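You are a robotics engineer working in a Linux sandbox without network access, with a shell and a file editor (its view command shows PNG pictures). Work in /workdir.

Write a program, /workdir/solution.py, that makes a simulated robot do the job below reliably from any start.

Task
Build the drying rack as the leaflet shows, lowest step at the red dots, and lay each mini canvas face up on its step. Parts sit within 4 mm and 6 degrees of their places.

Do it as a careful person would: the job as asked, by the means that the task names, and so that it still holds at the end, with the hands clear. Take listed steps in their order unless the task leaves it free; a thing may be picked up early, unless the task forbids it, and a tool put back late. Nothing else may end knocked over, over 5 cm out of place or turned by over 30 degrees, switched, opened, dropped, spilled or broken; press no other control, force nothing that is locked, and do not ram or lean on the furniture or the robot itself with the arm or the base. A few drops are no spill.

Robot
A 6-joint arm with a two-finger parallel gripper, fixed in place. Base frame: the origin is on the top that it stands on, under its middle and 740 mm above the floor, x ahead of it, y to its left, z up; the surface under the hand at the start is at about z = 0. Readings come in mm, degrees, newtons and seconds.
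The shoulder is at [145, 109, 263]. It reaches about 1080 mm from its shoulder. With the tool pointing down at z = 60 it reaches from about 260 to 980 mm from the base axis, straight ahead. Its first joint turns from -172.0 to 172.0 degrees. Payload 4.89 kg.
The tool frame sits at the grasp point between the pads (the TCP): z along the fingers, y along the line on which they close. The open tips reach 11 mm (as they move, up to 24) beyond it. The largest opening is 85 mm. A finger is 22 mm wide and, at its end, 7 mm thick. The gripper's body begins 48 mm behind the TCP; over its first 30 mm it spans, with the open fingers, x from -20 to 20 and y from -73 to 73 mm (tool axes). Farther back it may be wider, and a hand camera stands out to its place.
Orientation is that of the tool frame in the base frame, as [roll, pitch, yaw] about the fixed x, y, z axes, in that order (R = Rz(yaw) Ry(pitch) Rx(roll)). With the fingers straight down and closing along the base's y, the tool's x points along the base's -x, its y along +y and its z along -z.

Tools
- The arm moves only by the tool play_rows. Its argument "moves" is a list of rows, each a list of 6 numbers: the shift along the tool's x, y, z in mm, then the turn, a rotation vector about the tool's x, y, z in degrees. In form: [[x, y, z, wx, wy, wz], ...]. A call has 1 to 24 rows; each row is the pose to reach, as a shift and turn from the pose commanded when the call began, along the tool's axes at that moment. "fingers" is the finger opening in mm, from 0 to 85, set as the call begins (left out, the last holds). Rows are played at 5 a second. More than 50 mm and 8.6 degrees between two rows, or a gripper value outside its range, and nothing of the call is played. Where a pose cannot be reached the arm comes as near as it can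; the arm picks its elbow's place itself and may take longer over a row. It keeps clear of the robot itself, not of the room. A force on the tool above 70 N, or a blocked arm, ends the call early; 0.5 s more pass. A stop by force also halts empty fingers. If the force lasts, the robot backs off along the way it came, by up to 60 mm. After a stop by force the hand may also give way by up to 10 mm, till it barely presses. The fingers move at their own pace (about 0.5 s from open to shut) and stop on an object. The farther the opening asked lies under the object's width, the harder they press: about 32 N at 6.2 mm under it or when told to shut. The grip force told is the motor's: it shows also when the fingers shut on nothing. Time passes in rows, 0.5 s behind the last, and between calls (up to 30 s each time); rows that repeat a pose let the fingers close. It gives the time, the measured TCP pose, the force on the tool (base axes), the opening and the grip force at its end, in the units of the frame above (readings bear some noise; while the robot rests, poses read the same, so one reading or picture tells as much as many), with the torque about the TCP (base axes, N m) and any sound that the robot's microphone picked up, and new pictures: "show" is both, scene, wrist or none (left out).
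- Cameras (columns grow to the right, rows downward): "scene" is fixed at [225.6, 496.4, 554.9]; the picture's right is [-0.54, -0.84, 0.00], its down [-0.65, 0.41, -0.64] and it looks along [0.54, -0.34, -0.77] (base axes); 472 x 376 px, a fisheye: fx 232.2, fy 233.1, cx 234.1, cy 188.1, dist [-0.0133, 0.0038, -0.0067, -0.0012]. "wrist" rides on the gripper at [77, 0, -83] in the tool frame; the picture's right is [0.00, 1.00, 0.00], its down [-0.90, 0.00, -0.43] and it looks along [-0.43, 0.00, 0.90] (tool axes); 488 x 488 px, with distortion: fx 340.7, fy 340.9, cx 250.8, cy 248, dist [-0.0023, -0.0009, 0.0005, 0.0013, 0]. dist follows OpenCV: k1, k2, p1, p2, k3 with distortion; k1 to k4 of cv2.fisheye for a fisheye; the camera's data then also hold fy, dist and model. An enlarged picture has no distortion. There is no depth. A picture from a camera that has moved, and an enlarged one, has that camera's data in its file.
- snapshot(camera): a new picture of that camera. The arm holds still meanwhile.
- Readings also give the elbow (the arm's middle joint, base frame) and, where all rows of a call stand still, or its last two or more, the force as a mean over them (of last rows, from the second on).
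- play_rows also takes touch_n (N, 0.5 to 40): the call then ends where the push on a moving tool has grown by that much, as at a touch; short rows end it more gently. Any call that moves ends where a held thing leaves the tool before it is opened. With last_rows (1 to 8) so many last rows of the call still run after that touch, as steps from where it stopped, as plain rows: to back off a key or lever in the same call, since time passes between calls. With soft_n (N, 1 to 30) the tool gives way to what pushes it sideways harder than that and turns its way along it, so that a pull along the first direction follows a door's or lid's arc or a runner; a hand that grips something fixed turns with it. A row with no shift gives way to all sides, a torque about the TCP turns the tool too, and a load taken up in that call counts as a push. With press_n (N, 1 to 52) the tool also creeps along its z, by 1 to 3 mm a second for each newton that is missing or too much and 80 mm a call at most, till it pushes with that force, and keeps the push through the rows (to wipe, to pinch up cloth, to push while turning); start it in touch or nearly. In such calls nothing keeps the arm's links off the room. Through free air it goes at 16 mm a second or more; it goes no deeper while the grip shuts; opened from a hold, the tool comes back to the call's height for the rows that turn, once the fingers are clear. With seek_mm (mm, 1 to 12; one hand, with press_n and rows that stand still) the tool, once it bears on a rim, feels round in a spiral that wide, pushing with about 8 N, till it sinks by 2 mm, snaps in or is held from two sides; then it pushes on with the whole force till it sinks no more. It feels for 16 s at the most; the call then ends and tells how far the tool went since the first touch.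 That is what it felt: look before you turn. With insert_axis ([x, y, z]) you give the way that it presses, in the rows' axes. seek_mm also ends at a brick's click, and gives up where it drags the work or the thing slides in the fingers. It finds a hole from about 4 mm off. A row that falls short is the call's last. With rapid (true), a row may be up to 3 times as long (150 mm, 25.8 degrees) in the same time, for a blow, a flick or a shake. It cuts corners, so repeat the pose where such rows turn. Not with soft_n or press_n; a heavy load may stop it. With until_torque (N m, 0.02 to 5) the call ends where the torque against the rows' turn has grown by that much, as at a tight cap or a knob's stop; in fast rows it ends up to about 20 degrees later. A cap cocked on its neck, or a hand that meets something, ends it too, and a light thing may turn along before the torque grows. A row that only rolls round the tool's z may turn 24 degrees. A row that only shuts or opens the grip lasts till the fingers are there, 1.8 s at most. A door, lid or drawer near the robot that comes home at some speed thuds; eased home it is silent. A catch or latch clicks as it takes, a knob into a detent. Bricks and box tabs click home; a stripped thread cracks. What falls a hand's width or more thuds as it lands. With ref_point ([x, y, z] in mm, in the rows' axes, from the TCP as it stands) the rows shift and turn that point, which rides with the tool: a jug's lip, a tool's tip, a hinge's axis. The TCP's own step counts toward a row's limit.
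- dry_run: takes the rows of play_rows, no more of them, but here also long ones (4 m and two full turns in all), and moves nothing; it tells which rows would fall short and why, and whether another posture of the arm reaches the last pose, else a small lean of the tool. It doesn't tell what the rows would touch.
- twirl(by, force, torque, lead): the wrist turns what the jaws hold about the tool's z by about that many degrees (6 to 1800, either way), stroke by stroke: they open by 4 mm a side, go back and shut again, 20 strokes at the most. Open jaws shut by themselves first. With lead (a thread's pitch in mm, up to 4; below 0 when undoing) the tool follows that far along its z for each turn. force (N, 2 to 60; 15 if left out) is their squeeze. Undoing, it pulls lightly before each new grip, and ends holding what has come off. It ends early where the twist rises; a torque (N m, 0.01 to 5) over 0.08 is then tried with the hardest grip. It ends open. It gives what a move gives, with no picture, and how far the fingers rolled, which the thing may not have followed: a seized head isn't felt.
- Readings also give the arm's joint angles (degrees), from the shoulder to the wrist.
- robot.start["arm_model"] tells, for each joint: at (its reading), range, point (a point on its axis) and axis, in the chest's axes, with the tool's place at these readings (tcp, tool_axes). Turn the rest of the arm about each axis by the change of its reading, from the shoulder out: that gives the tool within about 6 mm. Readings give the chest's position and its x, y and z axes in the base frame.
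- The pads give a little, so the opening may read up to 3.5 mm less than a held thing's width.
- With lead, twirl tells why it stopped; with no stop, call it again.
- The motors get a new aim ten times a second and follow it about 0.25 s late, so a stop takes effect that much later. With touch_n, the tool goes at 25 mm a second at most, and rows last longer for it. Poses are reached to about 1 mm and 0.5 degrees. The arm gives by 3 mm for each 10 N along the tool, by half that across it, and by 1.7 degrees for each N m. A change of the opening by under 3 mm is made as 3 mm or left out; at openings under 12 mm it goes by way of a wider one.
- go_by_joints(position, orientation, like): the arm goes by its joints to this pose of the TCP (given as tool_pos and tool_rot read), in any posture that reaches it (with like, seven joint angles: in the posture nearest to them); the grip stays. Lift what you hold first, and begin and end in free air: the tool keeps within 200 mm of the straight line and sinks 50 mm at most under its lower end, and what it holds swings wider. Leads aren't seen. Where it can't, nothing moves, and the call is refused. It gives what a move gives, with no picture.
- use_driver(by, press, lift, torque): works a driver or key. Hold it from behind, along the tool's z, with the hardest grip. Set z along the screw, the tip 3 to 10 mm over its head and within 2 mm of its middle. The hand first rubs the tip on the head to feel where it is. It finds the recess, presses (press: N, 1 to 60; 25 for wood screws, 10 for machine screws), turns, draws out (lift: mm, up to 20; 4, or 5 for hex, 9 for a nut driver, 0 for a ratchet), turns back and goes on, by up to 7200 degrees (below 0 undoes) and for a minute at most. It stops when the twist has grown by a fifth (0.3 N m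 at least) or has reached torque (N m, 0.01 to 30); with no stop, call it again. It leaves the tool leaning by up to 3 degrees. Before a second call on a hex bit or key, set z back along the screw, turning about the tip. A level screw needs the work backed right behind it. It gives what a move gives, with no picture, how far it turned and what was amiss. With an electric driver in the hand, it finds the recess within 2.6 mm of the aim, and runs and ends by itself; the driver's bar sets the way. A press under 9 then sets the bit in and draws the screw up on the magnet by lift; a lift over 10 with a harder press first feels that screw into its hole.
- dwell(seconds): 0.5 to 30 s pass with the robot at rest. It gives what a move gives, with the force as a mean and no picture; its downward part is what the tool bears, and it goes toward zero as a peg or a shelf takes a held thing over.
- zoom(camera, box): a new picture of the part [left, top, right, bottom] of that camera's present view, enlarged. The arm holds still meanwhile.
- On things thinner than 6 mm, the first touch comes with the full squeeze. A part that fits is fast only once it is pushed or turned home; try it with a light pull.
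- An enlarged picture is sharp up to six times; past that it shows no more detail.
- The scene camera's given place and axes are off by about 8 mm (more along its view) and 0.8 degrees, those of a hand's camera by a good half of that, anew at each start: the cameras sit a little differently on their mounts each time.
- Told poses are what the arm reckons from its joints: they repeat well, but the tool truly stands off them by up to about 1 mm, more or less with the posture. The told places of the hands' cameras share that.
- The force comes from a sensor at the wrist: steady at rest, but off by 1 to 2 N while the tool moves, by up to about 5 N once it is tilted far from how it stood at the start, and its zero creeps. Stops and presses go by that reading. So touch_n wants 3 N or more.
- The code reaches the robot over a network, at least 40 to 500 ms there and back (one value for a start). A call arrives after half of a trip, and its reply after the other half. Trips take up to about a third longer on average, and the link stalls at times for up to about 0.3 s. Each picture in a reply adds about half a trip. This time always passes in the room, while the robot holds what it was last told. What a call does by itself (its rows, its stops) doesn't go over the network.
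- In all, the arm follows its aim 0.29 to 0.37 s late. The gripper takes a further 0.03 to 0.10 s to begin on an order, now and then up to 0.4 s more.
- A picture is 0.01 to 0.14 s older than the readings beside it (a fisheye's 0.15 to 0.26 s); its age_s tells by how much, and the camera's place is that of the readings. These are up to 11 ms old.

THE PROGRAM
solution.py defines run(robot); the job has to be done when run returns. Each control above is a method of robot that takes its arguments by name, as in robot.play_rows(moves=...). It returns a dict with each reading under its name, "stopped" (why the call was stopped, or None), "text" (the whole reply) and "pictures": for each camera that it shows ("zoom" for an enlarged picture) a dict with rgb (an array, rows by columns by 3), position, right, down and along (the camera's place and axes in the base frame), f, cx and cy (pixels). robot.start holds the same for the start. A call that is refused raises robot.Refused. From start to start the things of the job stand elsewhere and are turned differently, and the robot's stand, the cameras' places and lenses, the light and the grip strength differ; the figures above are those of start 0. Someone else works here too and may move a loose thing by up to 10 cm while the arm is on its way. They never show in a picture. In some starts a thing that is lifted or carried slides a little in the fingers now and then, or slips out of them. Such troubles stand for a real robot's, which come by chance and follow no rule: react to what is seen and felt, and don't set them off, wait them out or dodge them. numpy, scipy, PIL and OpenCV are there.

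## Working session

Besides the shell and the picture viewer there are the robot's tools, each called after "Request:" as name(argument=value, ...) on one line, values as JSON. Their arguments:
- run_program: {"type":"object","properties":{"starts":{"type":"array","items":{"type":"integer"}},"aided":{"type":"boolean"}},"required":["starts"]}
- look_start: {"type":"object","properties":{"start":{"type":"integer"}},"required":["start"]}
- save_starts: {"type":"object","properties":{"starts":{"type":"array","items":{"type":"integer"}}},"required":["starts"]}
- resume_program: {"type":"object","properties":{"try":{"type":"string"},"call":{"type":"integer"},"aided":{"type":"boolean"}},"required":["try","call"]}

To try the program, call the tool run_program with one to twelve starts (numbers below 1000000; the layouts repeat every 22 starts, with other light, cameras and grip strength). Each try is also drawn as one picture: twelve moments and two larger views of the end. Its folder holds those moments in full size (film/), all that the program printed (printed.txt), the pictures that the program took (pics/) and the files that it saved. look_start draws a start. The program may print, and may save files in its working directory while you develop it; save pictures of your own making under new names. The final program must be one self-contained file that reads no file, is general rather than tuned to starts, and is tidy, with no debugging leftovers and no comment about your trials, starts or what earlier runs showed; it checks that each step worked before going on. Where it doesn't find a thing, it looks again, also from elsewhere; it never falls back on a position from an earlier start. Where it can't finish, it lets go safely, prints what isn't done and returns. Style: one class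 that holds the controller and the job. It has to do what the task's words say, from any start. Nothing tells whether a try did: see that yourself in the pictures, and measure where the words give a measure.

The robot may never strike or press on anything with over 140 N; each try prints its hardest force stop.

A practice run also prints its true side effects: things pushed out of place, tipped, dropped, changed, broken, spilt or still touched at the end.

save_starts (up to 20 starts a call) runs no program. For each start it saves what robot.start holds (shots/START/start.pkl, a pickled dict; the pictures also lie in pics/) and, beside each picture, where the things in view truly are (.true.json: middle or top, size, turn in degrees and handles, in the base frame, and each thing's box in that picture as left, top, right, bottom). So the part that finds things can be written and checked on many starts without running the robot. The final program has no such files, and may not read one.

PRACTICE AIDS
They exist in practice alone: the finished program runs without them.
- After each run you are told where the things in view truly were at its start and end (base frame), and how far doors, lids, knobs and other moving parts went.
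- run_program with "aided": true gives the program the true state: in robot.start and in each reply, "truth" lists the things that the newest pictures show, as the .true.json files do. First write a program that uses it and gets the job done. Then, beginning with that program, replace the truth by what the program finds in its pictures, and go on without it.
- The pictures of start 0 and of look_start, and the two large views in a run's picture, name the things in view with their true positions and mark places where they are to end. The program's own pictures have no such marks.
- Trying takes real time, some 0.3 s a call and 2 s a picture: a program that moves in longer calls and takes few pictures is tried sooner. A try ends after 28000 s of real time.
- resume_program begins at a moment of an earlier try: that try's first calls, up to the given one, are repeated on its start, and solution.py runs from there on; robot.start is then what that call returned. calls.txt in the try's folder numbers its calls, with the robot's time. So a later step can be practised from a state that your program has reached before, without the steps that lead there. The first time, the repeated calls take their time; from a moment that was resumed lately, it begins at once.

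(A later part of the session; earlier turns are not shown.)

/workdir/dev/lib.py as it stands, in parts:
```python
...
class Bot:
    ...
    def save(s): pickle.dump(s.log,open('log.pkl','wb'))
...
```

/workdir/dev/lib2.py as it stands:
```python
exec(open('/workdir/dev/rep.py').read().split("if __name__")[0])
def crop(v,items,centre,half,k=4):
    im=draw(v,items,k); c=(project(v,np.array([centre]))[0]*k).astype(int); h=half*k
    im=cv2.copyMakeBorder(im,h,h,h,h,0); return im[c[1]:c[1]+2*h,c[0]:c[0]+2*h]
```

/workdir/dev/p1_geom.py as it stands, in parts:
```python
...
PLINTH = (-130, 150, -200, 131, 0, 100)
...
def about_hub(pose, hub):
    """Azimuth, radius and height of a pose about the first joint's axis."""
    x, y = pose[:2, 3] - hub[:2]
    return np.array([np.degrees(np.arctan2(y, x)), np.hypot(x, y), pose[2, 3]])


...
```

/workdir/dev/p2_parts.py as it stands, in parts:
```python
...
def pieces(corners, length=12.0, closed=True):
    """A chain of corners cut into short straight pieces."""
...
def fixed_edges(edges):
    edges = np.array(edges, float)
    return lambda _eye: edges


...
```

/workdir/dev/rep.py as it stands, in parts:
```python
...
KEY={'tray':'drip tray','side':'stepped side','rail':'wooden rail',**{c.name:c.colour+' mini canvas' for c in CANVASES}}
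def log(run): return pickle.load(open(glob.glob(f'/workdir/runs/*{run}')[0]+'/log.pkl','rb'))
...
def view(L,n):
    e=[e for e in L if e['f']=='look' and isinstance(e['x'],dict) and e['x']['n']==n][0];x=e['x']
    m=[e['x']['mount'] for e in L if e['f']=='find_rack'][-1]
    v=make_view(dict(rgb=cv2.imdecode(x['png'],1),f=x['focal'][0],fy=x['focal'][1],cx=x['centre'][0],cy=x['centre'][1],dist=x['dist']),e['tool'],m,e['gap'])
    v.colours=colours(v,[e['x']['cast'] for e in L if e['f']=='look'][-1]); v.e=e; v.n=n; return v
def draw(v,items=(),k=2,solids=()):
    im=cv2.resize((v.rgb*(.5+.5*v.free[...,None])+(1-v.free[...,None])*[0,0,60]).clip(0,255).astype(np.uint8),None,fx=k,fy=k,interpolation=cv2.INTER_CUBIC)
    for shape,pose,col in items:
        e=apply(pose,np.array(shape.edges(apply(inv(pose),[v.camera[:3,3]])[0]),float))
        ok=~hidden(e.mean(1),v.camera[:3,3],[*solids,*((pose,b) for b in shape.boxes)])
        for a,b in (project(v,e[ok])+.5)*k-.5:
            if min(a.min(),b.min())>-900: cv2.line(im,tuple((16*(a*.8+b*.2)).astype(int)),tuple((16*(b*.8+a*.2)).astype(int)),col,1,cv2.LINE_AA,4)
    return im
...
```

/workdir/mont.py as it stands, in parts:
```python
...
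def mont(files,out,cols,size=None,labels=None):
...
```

Request:
run_program(starts=[0,3,9,15,17,18], aided=true)

```text
start 0: the program ran to its end; ended at 816 s after 400 calls; force stops 0; side effects: none; picture: runs/016_start0/film.png
truly, at the start (base frame, mm): drip tray middle [315.0, -144.0, 15.0], turned -88.0 degrees; stepped side middle [327.0, 279.0, 72.0], turned -106.0 degrees; stepped side middle [315.0, 236.0, 72.0], turned -106.0 degrees; wooden rail middle [235.0, 480.0, 14.0], turned -104.0 degrees; wooden rail middle [270.0, 472.0, 14.0], turned -104.0 degrees; wooden rail middle [305.0, 463.0, 14.0], turned -104.0 degrees; wooden rail middle [340.0, 454.0, 14.0], turned -104.0 degrees; wooden rail middle [375.0, 445.0, 14.0], turned -104.0 degrees; wooden rail middle [410.0, 437.0, 14.0], turned -104.0 degrees; green mini canvas middle [357.0, -340.0, 9.0], turned -122.0 degrees; magenta mini canvas middle [546.0, -328.0, 9.0], turned -19.0 degrees; violet mini canvas middle [236.0, -345.0, 9.0], turned -96.0 degrees; leaflet middle [563.0, -11.0, 133.0], turned -86.0 degrees; oak base middle [310.0, 67.0, 18.0], turned -90.0 degrees
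truly, at the end (base frame, mm): drip tray middle [310.0, 66.0, 44.0], turned -90.0 degrees; stepped side middle [310.0, 155.0, 77.0], turned -90.0 degrees; stepped side middle [310.0, -21.0, 77.0], turned -90.0 degrees; wooden rail middle [398.0, 67.0, 137.0], turned 90.0 degrees; wooden rail middle [366.0, 67.0, 137.0], turned 90.0 degrees; wooden rail middle [326.0, 67.0, 107.0], turned 90.0 degrees; wooden rail middle [294.0, 67.0, 107.0], turned 90.0 degrees; wooden rail middle [254.0, 68.0, 77.0], turned 90.0 degrees; wooden rail middle [222.0, 68.0, 77.0], turned 90.0 degrees; green mini canvas middle [238.0, 68.0, 91.0], turned -90.0 degrees; magenta mini canvas middle [310.0, 67.0, 121.0], turned -90.0 degrees; violet mini canvas middle [382.0, 67.0, 151.0], turned -90.0 degrees; leaflet middle [563.0, -11.0, 133.0], turned -86.0 degrees; oak base middle [310.0, 67.0, 18.0], turned -90.0 degrees; side stand middle [321.0, 257.0, 13.0], turned -106.0 degrees
The rack is built and the canvases lie on it.

start 3: the program ran to its end; ended at 734 s after 426 calls; force stops 0; side effects: none; picture: runs/016_start3/film.png
truly, at the start (base frame, mm): drip tray middle [230.0, -359.0, 15.0], turned -98.0 degrees; stepped side middle [302.0, 84.0, 72.0], turned -86.0 degrees; stepped side middle [306.0, 39.0, 72.0], turned -86.0 degrees; wooden rail middle [181.0, 329.0, 14.0], turned -126.0 degrees; wooden rail middle [211.0, 308.0, 14.0], turned -126.0 degrees; wooden rail middle [240.0, 287.0, 14.0], turned -126.0 degrees; wooden rail middle [269.0, 266.0, 14.0], turned -126.0 degrees; wooden rail middle [298.0, 245.0, 14.0], turned -126.0 degrees; wooden rail middle [327.0, 224.0, 14.0], turned -126.0 degrees; green mini canvas middle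 [365.0, -560.0, 9.0], turned -94.0 degrees; magenta mini canvas middle [575.0, -435.0, 9.0], turned -56.0 degrees; violet mini canvas middle [131.0, -555.0, 9.0], turned -111.0 degrees; leaflet middle [573.0, -95.0, 133.0], turned -87.0 degrees; oak base middle [310.0, -133.0, 18.0], turned -90.0 degrees; side stand middle [304.0, 61.0, 13.0], turned -86.0 degrees
truly, at the end (base frame, mm): drip tray middle [309.0, -134.0, 44.0], turned -90.0 degrees; stepped side middle [311.0, -45.0, 77.0], turned -90.0 degrees; stepped side middle [310.0, -221.0, 77.0], turned -90.0 degrees; wooden rail middle [399.0, -132.0, 137.0], turned -90.0 degrees; wooden rail middle [367.0, -133.0, 137.0], turned 90.0 degrees; wooden rail middle [327.0, -133.0, 107.0], turned 90.0 degrees; wooden rail middle [294.0, -133.0, 107.0], turned 90.0 degrees; wooden rail middle [254.0, -133.0, 77.0], turned 90.0 degrees; wooden rail middle [223.0, -133.0, 77.0], turned 90.0 degrees; green mini canvas middle [238.0, -133.0, 91.0], turned -90.0 degrees; magenta mini canvas middle [310.0, -134.0, 121.0], turned -90.0 degrees; violet mini canvas middle [383.0, -133.0, 151.0], turned -90.0 degrees; oak base middle [310.0, -133.0, 18.0], turned -90.0 degrees; leaflet middle [573.0, -95.0, 133.0], turned -87.0 degrees; side stand middle [304.0, 61.0, 13.0], turned -86.0 degrees
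Taking up the green canvas again: the green canvas slipped out
The rack is built and the canvases lie on it.

start 9: the program ran to its end; ended at 923 s after 438 calls; force stops 0; side effects: none; picture: runs/016_start9/film.png
truly, at the start (base frame, mm): drip tray middle [483.0, -2.0, 15.0], turned -46.0 degrees; stepped side middle [171.0, 286.0, 72.0], turned -35.0 degrees; stepped side middle [208.0, 260.0, 72.0], turned -35.0 degrees; wooden rail middle [35.0, 394.0, 14.0], turned -33.0 degrees; wooden rail middle [55.0, 424.0, 14.0], turned -33.0 degrees; wooden rail middle [74.0, 455.0, 14.0], turned -33.0 degrees; wooden rail middle [94.0, 485.0, 14.0], turned -33.0 degrees; wooden rail middle [113.0, 515.0, 14.0], turned -33.0 degrees; wooden rail middle [132.0, 546.0, 14.0], turned -33.0 degrees; green mini canvas middle [588.0, -174.0, 9.0], turned -54.0 degrees; magenta mini canvas middle [714.0, -5.0, 9.0], turned -163.0 degrees; violet mini canvas middle [431.0, -247.0, 9.0], turned -27.0 degrees; oak base middle [313.0, 125.0, 18.0], turned -45.0 degrees; leaflet middle [538.0, 276.0, 133.0], turned -48.0 degrees
truly, at the end (base frame, mm): drip tray middle [314.0, 126.0, 44.0], turned 135.0 degrees; stepped side middle [251.0, 187.0, 77.0], turned -45.0 degrees; stepped side middle [376.0, 63.0, 77.0], turned -45.0 degrees; wooden rail middle [251.0, 63.0, 77.0], turned 135.0 degrees; wooden rail middle [274.0, 86.0, 77.0], turned 135.0 degrees; wooden rail middle [302.0, 114.0, 107.0], turned 135.0 degrees; wooden rail middle [325.0, 137.0, 107.0], turned 135.0 degrees; wooden rail middle [353.0, 165.0, 137.0], turned 135.0 degrees; wooden rail middle [376.0, 187.0, 137.0], turned 135.0 degrees; green mini canvas middle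 [262.0, 74.0, 91.0], turned -45.0 degrees; magenta mini canvas middle [314.0, 126.0, 121.0], turned -45.0 degrees; violet mini canvas middle [365.0, 176.0, 151.0], turned -45.0 degrees; leaflet middle [538.0, 276.0, 133.0], turned -48.0 degrees; oak base middle [313.0, 125.0, 18.0], turned -45.0 degrees; side stand middle [190.0, 273.0, 13.0], turned -35.0 degrees
Taking up the magenta canvas again: the magenta canvas slipped out
Taking up the magenta canvas again: the magenta canvas slipped out
The rack is built and the canvases lie on it.

start 15: the program ran to its end; ended at 790 s after 447 calls; force stops 0; side effects: none; picture: runs/016_start15/film.png
truly, at the start (base frame, mm): drip tray middle [458.0, -53.0, 15.0], turned -38.0 degrees; stepped side middle [177.0, 302.0, 72.0], turned -52.0 degrees; stepped side middle [204.0, 267.0, 72.0], turned -52.0 degrees; wooden rail middle [-3.0, 403.0, 14.0], turned -64.0 degrees; wooden rail middle [29.0, 419.0, 14.0], turned -64.0 degrees; wooden rail middle [61.0, 434.0, 14.0], turned -64.0 degrees; wooden rail middle [94.0, 450.0, 14.0], turned -64.0 degrees; wooden rail middle [126.0, 466.0, 14.0], turned -64.0 degrees; wooden rail middle [159.0, 482.0, 14.0], turned -64.0 degrees; green mini canvas middle [628.0, -152.0, 9.0], turned -42.0 degrees; magenta mini canvas middle [698.0, 34.0, 9.0], turned -82.0 degrees; violet mini canvas middle [501.0, -327.0, 9.0], turned 173.0 degrees; rail cradle middle [78.0, 442.0, 7.0], turned 26.0 degrees; side stand middle [191.0, 285.0, 13.0], turned -52.0 degrees; leaflet middle [511.0, 299.0, 133.0], turned -42.0 degrees; oak base middle [313.0, 125.0, 18.0], turned -45.0 degrees
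truly, at the end (base frame, mm): drip tray middle [314.0, 125.0, 44.0], turned 135.0 degrees; stepped side middle [251.0, 188.0, 77.0], turned -45.0 degrees; stepped side middle [376.0, 63.0, 77.0], turned -45.0 degrees; wooden rail middle [376.0, 188.0, 137.0], turned -45.0 degrees; wooden rail middle [353.0, 165.0, 137.0], turned 135.0 degrees; wooden rail middle [325.0, 137.0, 107.0], turned 135.0 degrees; wooden rail middle [303.0, 114.0, 107.0], turned 135.0 degrees; wooden rail middle [275.0, 86.0, 77.0], turned 135.0 degrees; wooden rail middle [251.0, 64.0, 77.0], turned -45.0 degrees; green mini canvas middle [263.0, 74.0, 91.0], turned -45.0 degrees; magenta mini canvas middle [314.0, 125.0, 121.0], turned -44.0 degrees; violet mini canvas middle [364.0, 177.0, 151.0], turned -45.0 degrees; leaflet middle [511.0, 299.0, 133.0], turned -42.0 degrees; oak base middle [313.0, 125.0, 18.0], turned -45.0 degrees; side stand middle [190.0, 285.0, 13.0], turned -52.0 degrees
Taking up the rail again: the rail is not where it was
Taking up the violet canvas again: the violet canvas slipped out
Taking up the violet canvas again: the violet canvas slipped out
The rack is built and the canvases lie on it.

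start 17: the program ran to its end; ended at 1002 s after 678 calls; force stops 0; side effects: none; picture: runs/016_start17/film.png
truly, at the start (base frame, mm): drip tray middle [92.0, -297.0, 15.0], turned -137.0 degrees; stepped side middle [434.0, -50.0, 72.0], turned -133.0 degrees; stepped side middle [404.0, -83.0, 72.0], turned -133.0 degrees; wooden rail middle [400.0, 195.0, 14.0], turned -110.0 degrees; wooden rail middle [434.0, 183.0, 14.0], turned -110.0 degrees; wooden rail middle [468.0, 170.0, 14.0], turned -110.0 degrees; wooden rail middle [501.0, 158.0, 14.0], turned -110.0 degrees; wooden rail middle [535.0, 145.0, 14.0], turned -110.0 degrees; wooden rail middle [569.0, 133.0, 14.0], turned -110.0 degrees; green mini canvas middle [35.0, -494.0, 9.0], turned -99.0 degrees; magenta mini canvas middle [140.0, -601.0, 9.0], turned -126.0 degrees; violet mini canvas middle [-167.0, -351.0, 9.0], turned 17.0 degrees; side stand middle [419.0, -67.0, 13.0], turned -133.0 degrees; leaflet middle [395.0, -413.0, 133.0], turned -136.0 degrees; oak base middle [267.0, -172.0, 18.0], turned -135.0 degrees; rail cradle middle [484.0, 164.0, 7.0], turned -20.0 degrees
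truly, at the end (base frame, mm): drip tray middle [89.0, -335.0, 15.0], turned -130.0 degrees; stepped side middle [495.0, -39.0, 24.0], turned -155.0 degrees; stepped side middle [328.0, -110.0, 77.0], turned -135.0 degrees; wooden rail middle [400.0, 195.0, 14.0], turned -110.0 degrees; wooden rail middle [434.0, 183.0, 14.0], turned -110.0 degrees; wooden rail middle [468.0, 170.0, 14.0], turned -110.0 degrees; wooden rail middle [504.0, 148.0, 23.0], turned -116.0 degrees; wooden rail middle [546.0, 173.0, 14.0], turned -110.0 degrees; wooden rail middle [569.0, 133.0, 14.0], turned -110.0 degrees; green mini canvas middle [35.0, -494.0, 9.0], turned -99.0 degrees; magenta mini canvas middle [140.0, -601.0, 9.0], turned -126.0 degrees; violet mini canvas middle [-167.0, -351.0, 9.0], turned 17.0 degrees; leaflet middle [395.0, -413.0, 133.0], turned -136.0 degrees; oak base middle [267.0, -172.0, 18.0], turned -135.0 degrees; side stand middle [444.0, -59.0, 13.0], turned -159.0 degrees
Looking round: there is no clear way
Taking up the tray again: the tray does not go down
Taking up the tray again: the tray is not where it was
Taking up the tray again: there is no clear way
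Taking up the tray again: there is no clear way
Taking up the tray again: there is no clear way
Taking up the tray again: no tray is to be seen
Taking up the side again: the side does not go down
Taking up the side again: the side is not where it was
Taking up the side again: the side is not where it was
Taking up the side again: the side is not where it was
Taking up the side again: the side does not go down
Taking up the side again: the side is not where it was
Taking up the side again: the side is not where it was
Taking up the side again: the side is not where it was
Taking up the side again: the side is not where it was
Taking up the side again: the side is not where it was
Taking up the side again: the side is not where it was
Not in place: tray, side, rail, rail, rail, rail, rail, rail, green canvas, magenta canvas, violet canvas

start 18: the program ran to its end; ended at 823 s after 423 calls; force stops 0; side effects: none; picture: runs/016_start18/film.png
truly, at the start (base frame, mm): drip tray middle [325.0, -549.0, 15.0], turned -94.0 degrees; stepped side middle [287.0, -124.0, 72.0], turned -93.0 degrees; stepped side middle [285.0, -168.0, 72.0], turned -93.0 degrees; wooden rail middle [370.0, 5.0, 14.0], turned -63.0 degrees; wooden rail middle [403.0, 21.0, 14.0], turned -63.0 degrees; wooden rail middle [435.0, 38.0, 14.0], turned -63.0 degrees; wooden rail middle [467.0, 54.0, 14.0], turned -63.0 degrees; wooden rail middle [499.0, 70.0, 14.0], turned -63.0 degrees; wooden rail middle [531.0, 86.0, 14.0], turned -63.0 degrees; green mini canvas middle [295.0, -783.0, 9.0], turned 84.0 degrees; magenta mini canvas middle [473.0, -730.0, 9.0], turned 159.0 degrees; violet mini canvas middle [92.0, -727.0, 9.0], turned 12.0 degrees; leaflet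 middle [562.0, -380.0, 133.0], turned -88.0 degrees; oak base middle [310.0, -333.0, 18.0], turned -90.0 degrees; side stand middle [286.0, -146.0, 13.0], turned -93.0 degrees
truly, at the end (base frame, mm): drip tray middle [310.0, -332.0, 44.0], turned -90.0 degrees; stepped side middle [310.0, -245.0, 77.0], turned -90.0 degrees; stepped side middle [309.0, -421.0, 77.0], turned -90.0 degrees; wooden rail middle [221.0, -334.0, 77.0], turned 90.0 degrees; wooden rail middle [253.0, -332.0, 77.0], turned 90.0 degrees; wooden rail middle [293.0, -332.0, 107.0], turned 90.0 degrees; wooden rail middle [325.0, -332.0, 107.0], turned 90.0 degrees; wooden rail middle [366.0, -332.0, 137.0], turned 90.0 degrees; wooden rail middle [397.0, -333.0, 137.0], turned 90.0 degrees; green mini canvas middle [238.0, -333.0, 91.0], turned -90.0 degrees; magenta mini canvas middle [310.0, -333.0, 121.0], turned -90.0 degrees; violet mini canvas middle [382.0, -333.0, 151.0], turned -90.0 degrees; oak base middle [310.0, -333.0, 18.0], turned -90.0 degrees; leaflet middle [562.0, -380.0, 133.0], turned -88.0 degrees; side stand middle [286.0, -146.0, 13.0], turned -93.0 degrees
Taking up the green canvas again: the green canvas slipped out
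The rack is built and the canvases lie on it.
```

```bash
cd /workdir; python3 dev/rep.py b 016
```

```text
016_start0 t816 rack(310, 67, 0) [-0.1 -0.4  0.5 -0.1] | tray.. z-1.2 | side.. z-0.6 | side.. z11.7 | rail.. z-1.3 | rail.. z-1.5 | rail.. z0.3 | rail.. z0.1 | rail.. z-0.3 | rail.. z-0.2 | gree.. z-0.0 | mage.. z0.7 | viol.. z0.2
016_start15 t790 rack(313, 125, 45) [ 0.1  0.2  0.5 -0. ] | tray.. z1.0 | side. (hand q0.35/0.45 [1.1 0.9 1.2 p-0.5 y-0.6]). z9.3 | side.. z-0.7 | rail <<285 the rail is not where it was')>> | rail.. z-0.9 | rail.. z-0.8 | rail.. z-0.9 | rail.. z-1.1 | rail.. z-0.8 | rail.. z-1.3 | gree. (hand q0.56/0.63 [-0.1 0.9 0.6 p0.1 y-0.1]). z-0.0 | mage.. z-1.8 | viol. (hand q0.53/0.63 [-0.2 0.5 0.6 p0.4 y0.2]) <<678 the violet canvas slipped out')>> | viol. (hand q0.60/0.67 [0.2 0.1 0.3 p0.4 y0.1]) <<710 the violet canvas slipped out')>> | viol. (hand q0.61/0.70 [1.2 0.2 0.3 p-0.8 y-0.2]) (hand q0.61/0.71 [-0.5 1.1 -0.2 p1.2 y-0.2]). z-0.3
016_start17 t1001 rack(267, -172, -45) [-0.4 -0.1  0.1 -0.1] | tray!!!!!!!!!!!!!!!!!!!!!. (hand q0.29/0.44 [2.8 -0.8 38.6 p-11.7 y-8.0]). (hand q0.42/0.52 [-0.0 -0.4 25.2 p-8.6 y-6.0])..... z43.3 <<232 the tray does not go down')>> | tray (hand q0.22/0.41 [-14.0 1.5 55.1 p17.0 y-7.1]). <<254 the tray is not where it was')>> | tray!!!!!!!!!!!!!!!!!!!!!!!!!!!!!!!!!!!!!!!!!!!!!!!! <<358 there is no clear way')>> | tray!!!!!!!!!!!!!!!!!!!!!!!!!!!!!!!!!!!!!!!!! <<444 there is no clear way')>> | tray!!!!!!!!!!!!!!!! <<462 there is no clear way')>> | tray!!!!!!!!!!!!!!!!!!!!!!!! <<535 no tray is to be seen')>> | side. (hand q0.18/0.24 [-0.6 -0.6 1.8 p-0.3 y11.8]). (hand q0.19/0.18 [2.1 -1.0 7.9 p-2.3 y13.5]). (hand q0.17/0.24 [-0.3 -2.4 15.3 p-3.3 y13.3]). (hand q0.23/0.25 [-0.5 -1.1 14.6 p-2.8 y12.3]). (hand q0.20/0.24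 [-0.1 -0.9 12.1 p-2.2 y13.6]). (hand q0.21/0.26 [-1.4 -0.7 10.1 p-1.2 y13.3]). (hand q0.19/0.22 [-1.0 -1.1 10.1 p-1.3 y14.7]) z48.1 <<603 the side does not go down')>> | side (hand q0.27/0.44 [-16.8 -0.4 -6.4 p10.5 y-0.0]). <<625 the side is not where it was')>> | side. <<649 the side is not where it was')>> | side. <<674 the side is not where it was')>> | side. (hand q0.19/0.25 [-1.3 -1.8 0.1 p0.3 y11.9]). (hand q0.21/0.23 [-2.3 -2.3 8.6 p-0.4 y12.1]). (hand q0.20/0.25 [-1.7 -1.4 12.5 p-1.5 y12.6]). (hand q0.21/0.21 [-1.7 -1.9 12.3 p-1.4 y11.4]). (hand q0.18/0.19 [-4.7 -2.5 13.2 p-0.2 y12.4]). (hand q0.18/0.24 [-0.4 -1.2 15.0 p-3.2 y11.1]). (hand q0.18/0.21 [-4.5 -1.3 14.9 p-0.7 y12.5]) z48.9 <<754 the side does not go down')>> | side (hand q0.26/0.38 [0.1 0.1 8.6 p-0.7 y-0.0]). <<776 the side is not where it was')>> | side <<798 the side is not where it was')>> | side <<821 the side is not where it was')>> | side <<844 the side is not where it was')>> | side <<867 the side is not where it was')>> | side <<890 the side is not where it was')>> | side.. z-0.8
016_start18 t823 rack(310, -333, 0) [-0.2 -0.6  0.8 -0.1] | tray.. z0.0 | side.. z-1.1 | side.. z-0.7 | rail.. z-0.5 | rail.. z-0.8 | rail.. z-0.8 | rail.. z-0.4 | rail.. z-0.8 | rail.. z-0.4 | gree. <<567 the green canvas slipped out')>> | gree.. z0.1 | mage. (hand q0.51/0.72 [-1.7 -0.1 0.4 p-0.5 y-0.1]). z-0.3 | viol. (hand q0.65/0.74 [0.1 0.3 -0.5 p-1.1 y-0.4]). z-1.0
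016_start3 t734 rack(310, -133, 0) [ 0.2 -0.2  0.8 -0. ] | tray. (hand q0.32/0.63 [0.7 0.6 -0.4 p0.1 y-0.0]). z-2.0 | side.. z-0.6 | side.. z-0.6 | rail.. z-0.4 | rail.. z-0.3 | rail.. z-0.8 | rail.. z-0.7 | rail.. z-0.9 | rail.. z-0.6 | gree. <<567 the green canvas slipped out')>> | gree.. z-0.2 | mage.. z-0.4 | viol.. z-0.1
016_start9 t922 rack(313, 125, 45) [ 0.6 -0.   0.5 -0.1] | tray.. z-0.4 | side.. z-0.7 | side.. z-0.9 | rail.. z-1.5 | rail.. z-1.8 | rail.. z-0.9 | rail.. z-0.8 | rail.. z-0.8 | rail.. z-1.1 | gree.. z-0.3 | mage. <<601 the magenta canvas slipped out')>> | mage. <<633 the magenta canvas slipped out')>> | mage.. z0.1 | viol.. z-0.7
```

```bash
cd /workdir
cat > dev/slips.py <<'EOF'
exec(open('/workdir/dev/lib2.py').read())
for d in sorted(glob.glob(f'/workdir/runs/{sys.argv[1]}*')):
    L=log(d.split('/')[-1])
    for i,e in enumerate(L):
        if e['f']=='plan' and e['x']['r']: P=e
        if e['f']=='play' and e['err'] and 'slipped' in e['err']:
            k=P['x']['kind']; n=next((x for x in L[i:] if x['f']=='inspect'),None)
            print(d[-11:],i,k,'from',P['x']['pose'][:3,3],'grip',(P['x']['r'][0][:3,3]),'lean %.0f'%np.degrees(np.arccos(-P['x']['r'][0][2,2])),'at',e['tool'][:3,3],'to',e['x']['goal'][:3,3],[t[1:4] for t in (n or e)['truth'] if t[0]==KEY[k]][:2])
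EOF
python3 dev/slips.py 016; python3 dev/rep.py 016_start15 262 300 | cut -c1-150;  python3 dev/rep.py 016_start17 60 235 | grep -v fingers | cut -c1-150
```

```text
016_start15 676 violet canvas from [ 501.4 -326.8    8.5] grip [ 0.   0.  13.9] lean 0 at [ 502.8 -325.3  195. ] to [363.3 177.5 200.9] [([501.0, -327.0, 9.0], 175.0, 0)]
016_start15 708 violet canvas from [ 501.1 -327.1    8.5] grip [ 0.   0.  13.9] lean 0 at [ 530.8 -167.3  220.4] to [363.5 177.3 200.1] [([527.0, -220.0, 9.0], -158.0, 0)]
016_start18 565 green canvas from [ 295.  -783.6    8.5] grip [ 0.   0.  13.9] lean 0 at [ 271.6 -513.   169.8] to [ 237.7 -333.3  140.5] [([274.0, -540.0, 9.0], 7.0, 0)]
/016_start3 565 green canvas from [ 365.5 -560.3    8.5] grip [-4.8  0.  16.4] lean 20 at [ 340.6 -355.2  220. ] to [ 238.2 -138.2  143. ] [([336.0, -404.0, 9.0], -86.0, 0)]
/016_start9 599 magenta canvas from [713.9  -5.2   8.5] grip [ 0.   0.  13.9] lean 0 at [716.5  -5.   49. ] to [715.7  -5.1  57.4] [([714.0, -6.0, 9.0], -164.0, 0)]
/016_start9 631 magenta canvas from [714.2  -5.6   8.5] grip [ 0.   0.  13.9] lean 0 at [657.2  -5.5 175.1] to [312.4 126.2 170.8] [([685.0, -14.0, 9.0], -160.0, 0)]
271  fit side [37, 38] q0.60 moved [ 0.2  0.1 -0.5 -0.1 -0.1  0.2] [-0.3 -0.1 0.0 p-0.0 y0.1]
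272  fit side [37, 38] q0.61 moved [ 0.2 -0.  -0.9 -0.3 -0.1  0.1] [-0.3 -0.2 -0.4 p-0.0 y0.1]
274 DO t254 call 152 cpu2 
275 PLAN rail True grip [ -12.    -0.   -19.5   -0.    -0.  -180. ]
276  play {'fingers': 25} left [-0.1  0.2  0. ] gap 25.6 [-0.9, 1.1, 0.2]  
282  fit rail [39] q0.25 moved [1.5 0.7 0.  0.  0.  0.1] [154.6 14.9 -0.0 p-0.0 y-78.5]
284 PICK t266 call 158 cpu0 Trouble('the rail is not where it was')
285 DO t266 call 158 cpu1 Trouble('the rail is not where it was')
294  search walnut 40 [0.78, 0.54]
295  search walnut 40 [0.79, 0.51]
296  fit rail [40, 41] q0.41 moved [-2.7  0.6  0.  -0.   0.   0.2] [-4.5 1.5 -8.0 p0.0 y1.2]
297  fit rail [40, 41] q0.48 moved [ 1.9 -0.9  0.   0.   0.  -1. ] [0.1 0.0 0.0 p0.0 y-0.0]
298  fit rail [40, 41] q0.51 moved [-0.7 -3.7  0.   0.  -0.  -0.2] [0.0 2.6 0.0 p-0.0 y-2.2]
299  fit rail [40, 41] q0.29 moved [-6.3 -6.2 -0.   0.   0.  -1.1] [18.8 -0.7 -8.0 p0.0 y-0.1]
60 FIND_RACK t72 call 42 cpu3 
61  search walnut 0 [0.82, 0.8, 0.79, 0.79, 0.77, 0.76, 0.73, 0.54]
62  search walnut 0 [0.84, 0.81, 0.81, 0.81, 0.81, 0.77, 0.76, 0.51]
71  search walnut 12 [0.8, 0.78, 0.77, 0.77, 0.76, 0.75, 0.25]
72  search walnut 12 [0.82, 0.79, 0.78, 0.77, 0.75, 0.75, 0.2]
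73  fit rail [12, 13] q0.41 moved [ 1.  -0.1  0.  -0.  -0.   0.7] [-2.2 -0.2 -8.0 p-0.0 y-0.3]
74  fit rail [12, 13] q0.55 moved [-2.3 -2.8  0.  -0.  -0.   0.7] [-0.2 0.2 0.0 p-0.0 y-0.3]
75  fit rail [12, 13] q0.43 moved [ 2.6 -0.   0.  -0.   0.   0.7] [2.3 0.9 -8.0 p0.0 y-0.3]
76  fit rail [12, 13] q0.58 moved [ 1.7 -3.7  0.  -0.  -0.   0.7] [0.2 0.1 0.0 p-0.0 y-0.3]
77  fit rail [12, 13] q0.42 moved [ 1.1 -0.6  0.  -0.  -0.   0.8] [1.9 2.9 -8.0 p-0.0 y-0.2]
78  fit rail [12, 13] q0.57 moved [-4.8 -0.4  0.  -0.  -0.  -2.3] [-0.7 -0.2 0.0 p-0.0 y-0.3]
79  fit rail [12, 13] q0.43 moved [-5.4  0.2 -0.   0.   0.   0.8] [-2.3 3.6 -8.0 p0.0 y-0.2]
80  fit rail [12, 13] q0.56 moved [-2.1 -0.3  0.  -0.  -0.  -2.2] [-0.2 0.3 0.0 p-0.0 y-0.2]
81  fit rail [12, 13] q0.49 moved [-4.7  0.3  0.  -0.   0.  -2.4] [-0.3 -0.4 0.0 p0.0 y-0.4]
82  fit rail [12, 13] q0.58 moved [ 0.6 -0.1  0.  -0.  -0.  -2.2] [-0.3 -0.4 0.0 p-0.0 y-0.2]
83  fit rail [12, 13] q0.43 moved [-0.1  0.6  0.  -0.   0.   0.9] [1.8 1.3 -8.0 p0.0 y-0.1]
84  fit rail [12, 13] q0.38 moved [-2.5  2.9 -0.   0.  -0.   0.6] [-1.8 4.2 -8.0 p-0.0 y-0.4]
85 INSPECT t83 call 48 cpu4 
86  search bright 0 [0.96, 0.92, 0.68, 0.46]
95  search bright 14 [1.0, 1.0, 0.33]
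96  fit side [14, 15] q0.54 moved [-0.9  0.1 -0.   0.  -0.   1.8] [0.5 0.1 -0.0 p-0.0 y-0.2]
97  fit side [14, 15] q0.54 moved [ 2.7 -0.3 -0.  -0.  -0.  -1.2] [-0.1 -0.2 -0.0 p-0.0 y-0.2]
98 INSPECT t94 call 54 cpu1 
99  search black 0 [0.84, 0.37, 0.31]
108  search black 16 [0.71, 0.25]
109  fit tray [16, 17] q0.57 moved [-1.3 -0.8  0.  -0.  -0.   1.2] [-0.6 -0.1 0.0 p-0.0 y0.2]
110 INSPECT t106 call 60 cpu1 
111  search green 0 [1.12]
120  search green 18 [1.0, 0.13]
121  fit green canvas [18, 19] q0.55 moved [ 1.5 -2.  -0.   0.   0.   0. ] [0.2 -0.2 -0.5 p0.0 y0.0]
122 INSPECT t113 call 66 cpu1 
123  search magenta 0 [1.09, 0.3, 0.27]
132  search magenta 20 [1.14]
133  fit magenta canvas [20, 21] q0.62 moved [-2.1  0.5  0.  -0.  -0.  -0.1] [-0.7 0.3 -0.5 p-0.0 y-0.1]
134 INSPECT t121 call 72 cpu1 
135  search violet 0 [1.14, 0.03]
140  short False
147 TRAVEL t126 call 82 cpu4 Trouble('there is no clear way')
148  short False
162 TRAVEL t126 call 96 cpu4 Trouble('there is no clear way')
163 TRAVEL t126 call 96 cpu4 Trouble('there is no clear way')
164 INSPECT t126 call 96 cpu13 Trouble('there is no clear way')
165 PLAN tray True grip [ -2.2   0.  -32.2   0.   10.    0. ]
172  fit tray [23] q0.45 moved [ 0.4 -0.4  0.  -0.   0.   0.2] [-0.2 -0.5 0.0 p-0.0 y0.3]
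174  play {'touch_n': 5} left [-0.1 -0.   0.7] gap 42.1 [-0.4, -0.4, 0.6]  
179  fit tray [24] q0.48 moved [-0.2 -0.1  0.1 -0.  -0.1  0.1] [-0.1 -0.2 0.7 p-0.4 y0.5]
180  fit tray [24] q0.49 moved [-0.3 -0.1  0.5 -0.  -0.7  0.1] [-0.2 -0.2 1.1 p-1.0 y0.4]
186  fit tray [25] q0.29 moved [ 1.5  0.  -0.8 -0.  -0.3 -0. ] [2.3 -0.5 44.1 p-0.1 y-8.0]
187  fit tray [25] q0.44 moved [  2.1  -0.2  -6.3  -0.1 -11.8  -0. ] [2.8 -0.8 38.6 p-11.7 y-8.0]
190  play {'touch_n': 5} left [ 0.7 -1.3  7.9] gap 21.6 [1.4, -3.5, -1.3] stopped in row 9: the force on the tool  
193  fit tray [26] q0.42 moved [ 1.7 -0.1 -0.8 -0.  -2.3  0. ] [0.5 -0.5 14.8 p-2.0 y-5.9]
194  fit tray [26] q0.52 moved [ 1.  -0.   9.7 -0.  -8.9 -0.1] [-0.0 -0.4 25.2 p-8.6 y-6.0]
197  play {'touch_n': 5} left [-1.1  1.2 16.9] gap 21.6 [-0.9, -0.5, 0.3] stopped in row 4: the force on the tool  
200  fit tray [27] q0.46 moved [-0.7  0.1  0.7  0.1  0.6  0. ] [-1.9 -0.3 14.9 p0.5 y-5.8]
201  fit tray [27] q0.42 moved [ 2.7 -0.   1.1  0.  -6.   0. ] [1.4 -0.8 15.3 p-6.2 y-5.9]
204  play {'touch_n': 5} left [ 0.1 -0.  14.9] gap 21.6 [-0.9, -0.5, 0.9] stopped in row 5: the force on the tool  
207  fit tray [28] q0.44 moved [0.1 0.  0.6 0.1 0.1 0.1] [-1.6 0.6 13.9 p0.2 y-6.4]
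208  fit tray [28] q0.45 moved [ 2.6 -0.   0.9  0.  -4.9  0.1] [0.9 0.2 14.2 p-4.9 y-6.4]
211  play {'touch_n': 5} left [ 0.9 -0.1 18.1] gap 21.6 [-1.4, -0.6, 0.9] stopped in row 4: the force on the tool  
214  fit tray [29] q0.40 moved [-0.4  0.1  0.5  0.1  0.8 -0. ] [-1.7 0.2 14.4 p0.7 y-6.1]
215  fit tray [29] q0.42 moved [ 3.2 -0.  -0.5 -0.  -6.1 -0.1] [1.9 -0.3 13.4 p-6.2 y-6.1]
218  play {'touch_n': 5} left [-1.   0.4 18.8] gap 21.6 [-1.0, -0.6, 1.1] stopped in row 3: the force on the tool  
221  fit tray [30] q0.43 moved [-0.4 -0.   0.6  0.1  1.3  0.1] [-2.3 -0.5 13.3 p1.0 y-5.9]
222  fit tray [30] q0.44 moved [ 2.5 -0.1 -1.  -0.  -4.   0. ] [0.6 -0.9 11.7 p-4.3 y-6.0]
225  play {'touch_n': 5} left [ 0.4 -0.6 16.2] gap 21.6 [-0.9, -0.4, 0.8] stopped in row 3: the force on the tool  
228  fit tray [31] q0.44 moved [ 2.3 -0.1 -1.   0.  -3.9  0.1] [0.3 0.3 12.4 p-4.2 y-5.6]
229  fit tray [31] q0.39 moved [  4.3  -0.1 -14.2  -0.   -1.7  -0.1] [2.3 0.1 -0.8 p-1.9 y-5.8]
231 SEAT t218 call 137 cpu1  False [ 0.8 -2.2 43.3]
232 DO t218 call 137 cpu1 Trouble('the tray does not go down')
```

```bash
cd /workdir && python3 - <<'EOF'
exec(open('/workdir/dev/lib2.py').read())
L=log('016_start17')
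mont([draw(view(L,n),(),1) for n in (23,24,25,26)],'pics/m.png',4,400)
hub=np.array([60,0,263.])
for i in range(165,187):
    e=L[i]
    if e['f']=='play': print(i,e['x']['n'],about_hub(e['tool'],hub),e['tool'][:3,3],e['tool'][:3,0].round(2),e['tool'][:3,2].round(2),e['force'],[t[1:] for t in e['truth'] if t[0]=='drip tray'])
EOF
grep -h "oak base" -o shots/*/pics/*true.json | wc -l; cat tab.py | head -20
```

```text
166 3 [-101.7  406.   209. ] [ -22.4 -397.6  209. ] [0.2 1.  0.2] [-0.6  0.2 -0.8] [-1.0, -1.2, -0.1] [([92.0, -297.0, 15.0], -137.0, 0, [0.0, 30.0])]
168 22 [-83.7 300.3  91.6] [  92.8 -298.5   91.6] [-0.7  0.7  0.2] [-0.1  0.1 -1. ] [0.0, 0.1, 1.0] [([92.0, -297.0, 15.0], -137.0, 0, [0.0, 30.0])]
170 6 [-83.7 300.4  62.5] [  92.8 -298.6   62.5] [-0.7  0.7  0.2] [-0.1  0.1 -1. ] [-0.4, -0.2, 0.5] [([92.0, -297.0, 15.0], -137.0, 0, [0.0, 30.0])]
173 3 [-83.7 300.4  62.6] [  92.8 -298.6   62.6] [-0.7  0.7  0.2] [-0.1  0.1 -1. ] [-0.2, 0.0, 0.9] [([92.0, -297.0, 15.0], -137.0, 0, [0.0, 30.0])]
174 21 [-83.7 300.6  32.9] [  92.9 -298.8   32.9] [-0.7  0.7  0.2] [-0.1  0.1 -1. ] [-0.4, -0.4, 0.6] [([92.0, -297.0, 15.0], -137.0, 0, [0.0, 30.0])]
175 3 [-83.7 300.5  32.8] [  93.  -298.7   32.8] [-0.7  0.7  0.2] [-0.1  0.1 -1. ] [-0.4, -0.4, 0.7] [([91.0, -297.0, 15.0], -137.0, 0, [0.0, 30.0])]
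176 10 [-83.6 300.6  77.8] [  93.3 -298.7   77.8] [-0.7  0.7  0.2] [-0.1  0.1 -1. ] [0.3, -0.5, -1.5] [([92.0, -297.0, 60.0], -137.0, 0, [45.0, 75.0])]
183 20 [-39.6 270.4 106. ] [ 268.2 -172.5  106. ] [-0.7  0.7  0.2] [-0.1  0.1 -1. ] [-0.1, 0.1, 0.7] [([266.0, -170.0, 85.0], -127.0, 23, [29.0, 142.0])]
34
import json,pickle,sys,numpy as np
from PIL import Image
for s in range(int(sys.argv[1]),int(sys.argv[2])):
    d=pickle.load(open(f'shots/{s}/start.pkl','rb'))
    t=json.load(open(f'shots/{s}/pics/000_scene.true.json'))['things']
    sc=d['pictures']['scene'];w=d['pictures']['wrist']
    print('==',s,'tool',d['tool_pos'],d['tool_rot'],'chest',d['chest position'],'scene',sc['position'],sc['along'],sc['rgb'].shape,sc['f'],sc.get('model'),'wrist',np.round(w['position']-d['tool_pos'],1),w['along'],w['rgb'].shape,w['f'],w.get('model'))
    seen=set()
    for x in t:
        if x['name']=='wooden rail' and 'r' in seen: 
            print(x['centre'][:2],end='');continue
        if x['name']=='wooden rail': seen.add('r')
        print('\n  ',x['name'],x['centre'],x['size'],x['yaw'],x['tilt'] or '',end='')
    print()
```

View /workdir/pics/m.png

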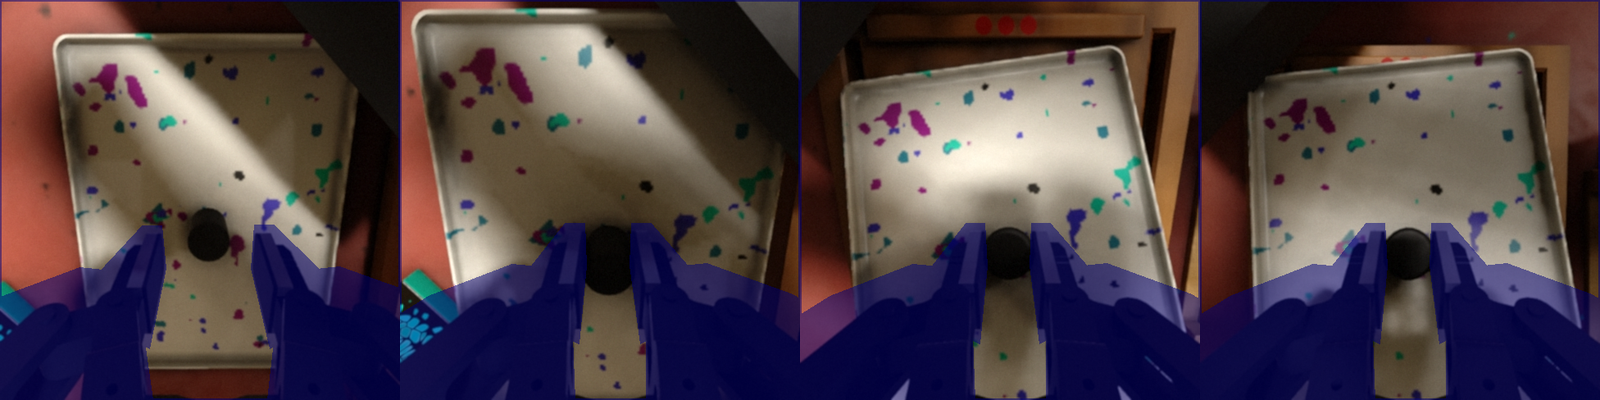

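```bash
cd /workdir && python3 - <<'EOF'
exec(open('/workdir/dev/lib2.py').read())
from PIL import Image
L=log('016_start17')
box=lambda b:SimpleNamespace(edges=fixed_edges([e for z in b[4:] for e in pieces([(b[0],b[2],z),(b[1],b[2],z),(b[1],b[3],z),(b[0],b[3],z)],20)]),boxes=[])
ims=[]
for n in (0,1,16,17,3,6):
    v=view(L,n); v.rgb=255*(v.rgb/255)**.55
    ims.append(draw(v,[(box(PLINTH),np.eye(4),(255,255,0))],1))
mont(ims,'pics/m.png',3,520)
print(sorted(glob.glob('runs/016_start17/film/*'))[:3])
Image.open('runs/016_start17/film.png').crop((0,0,1280,1000)).resize((1024,800)).save('pics/f.png')
EOF
```

```text
['runs/016_start17/film/00_0s.png', 'runs/016_start17/film/01_39s.png', 'runs/016_start17/film/02_80s.png']
```

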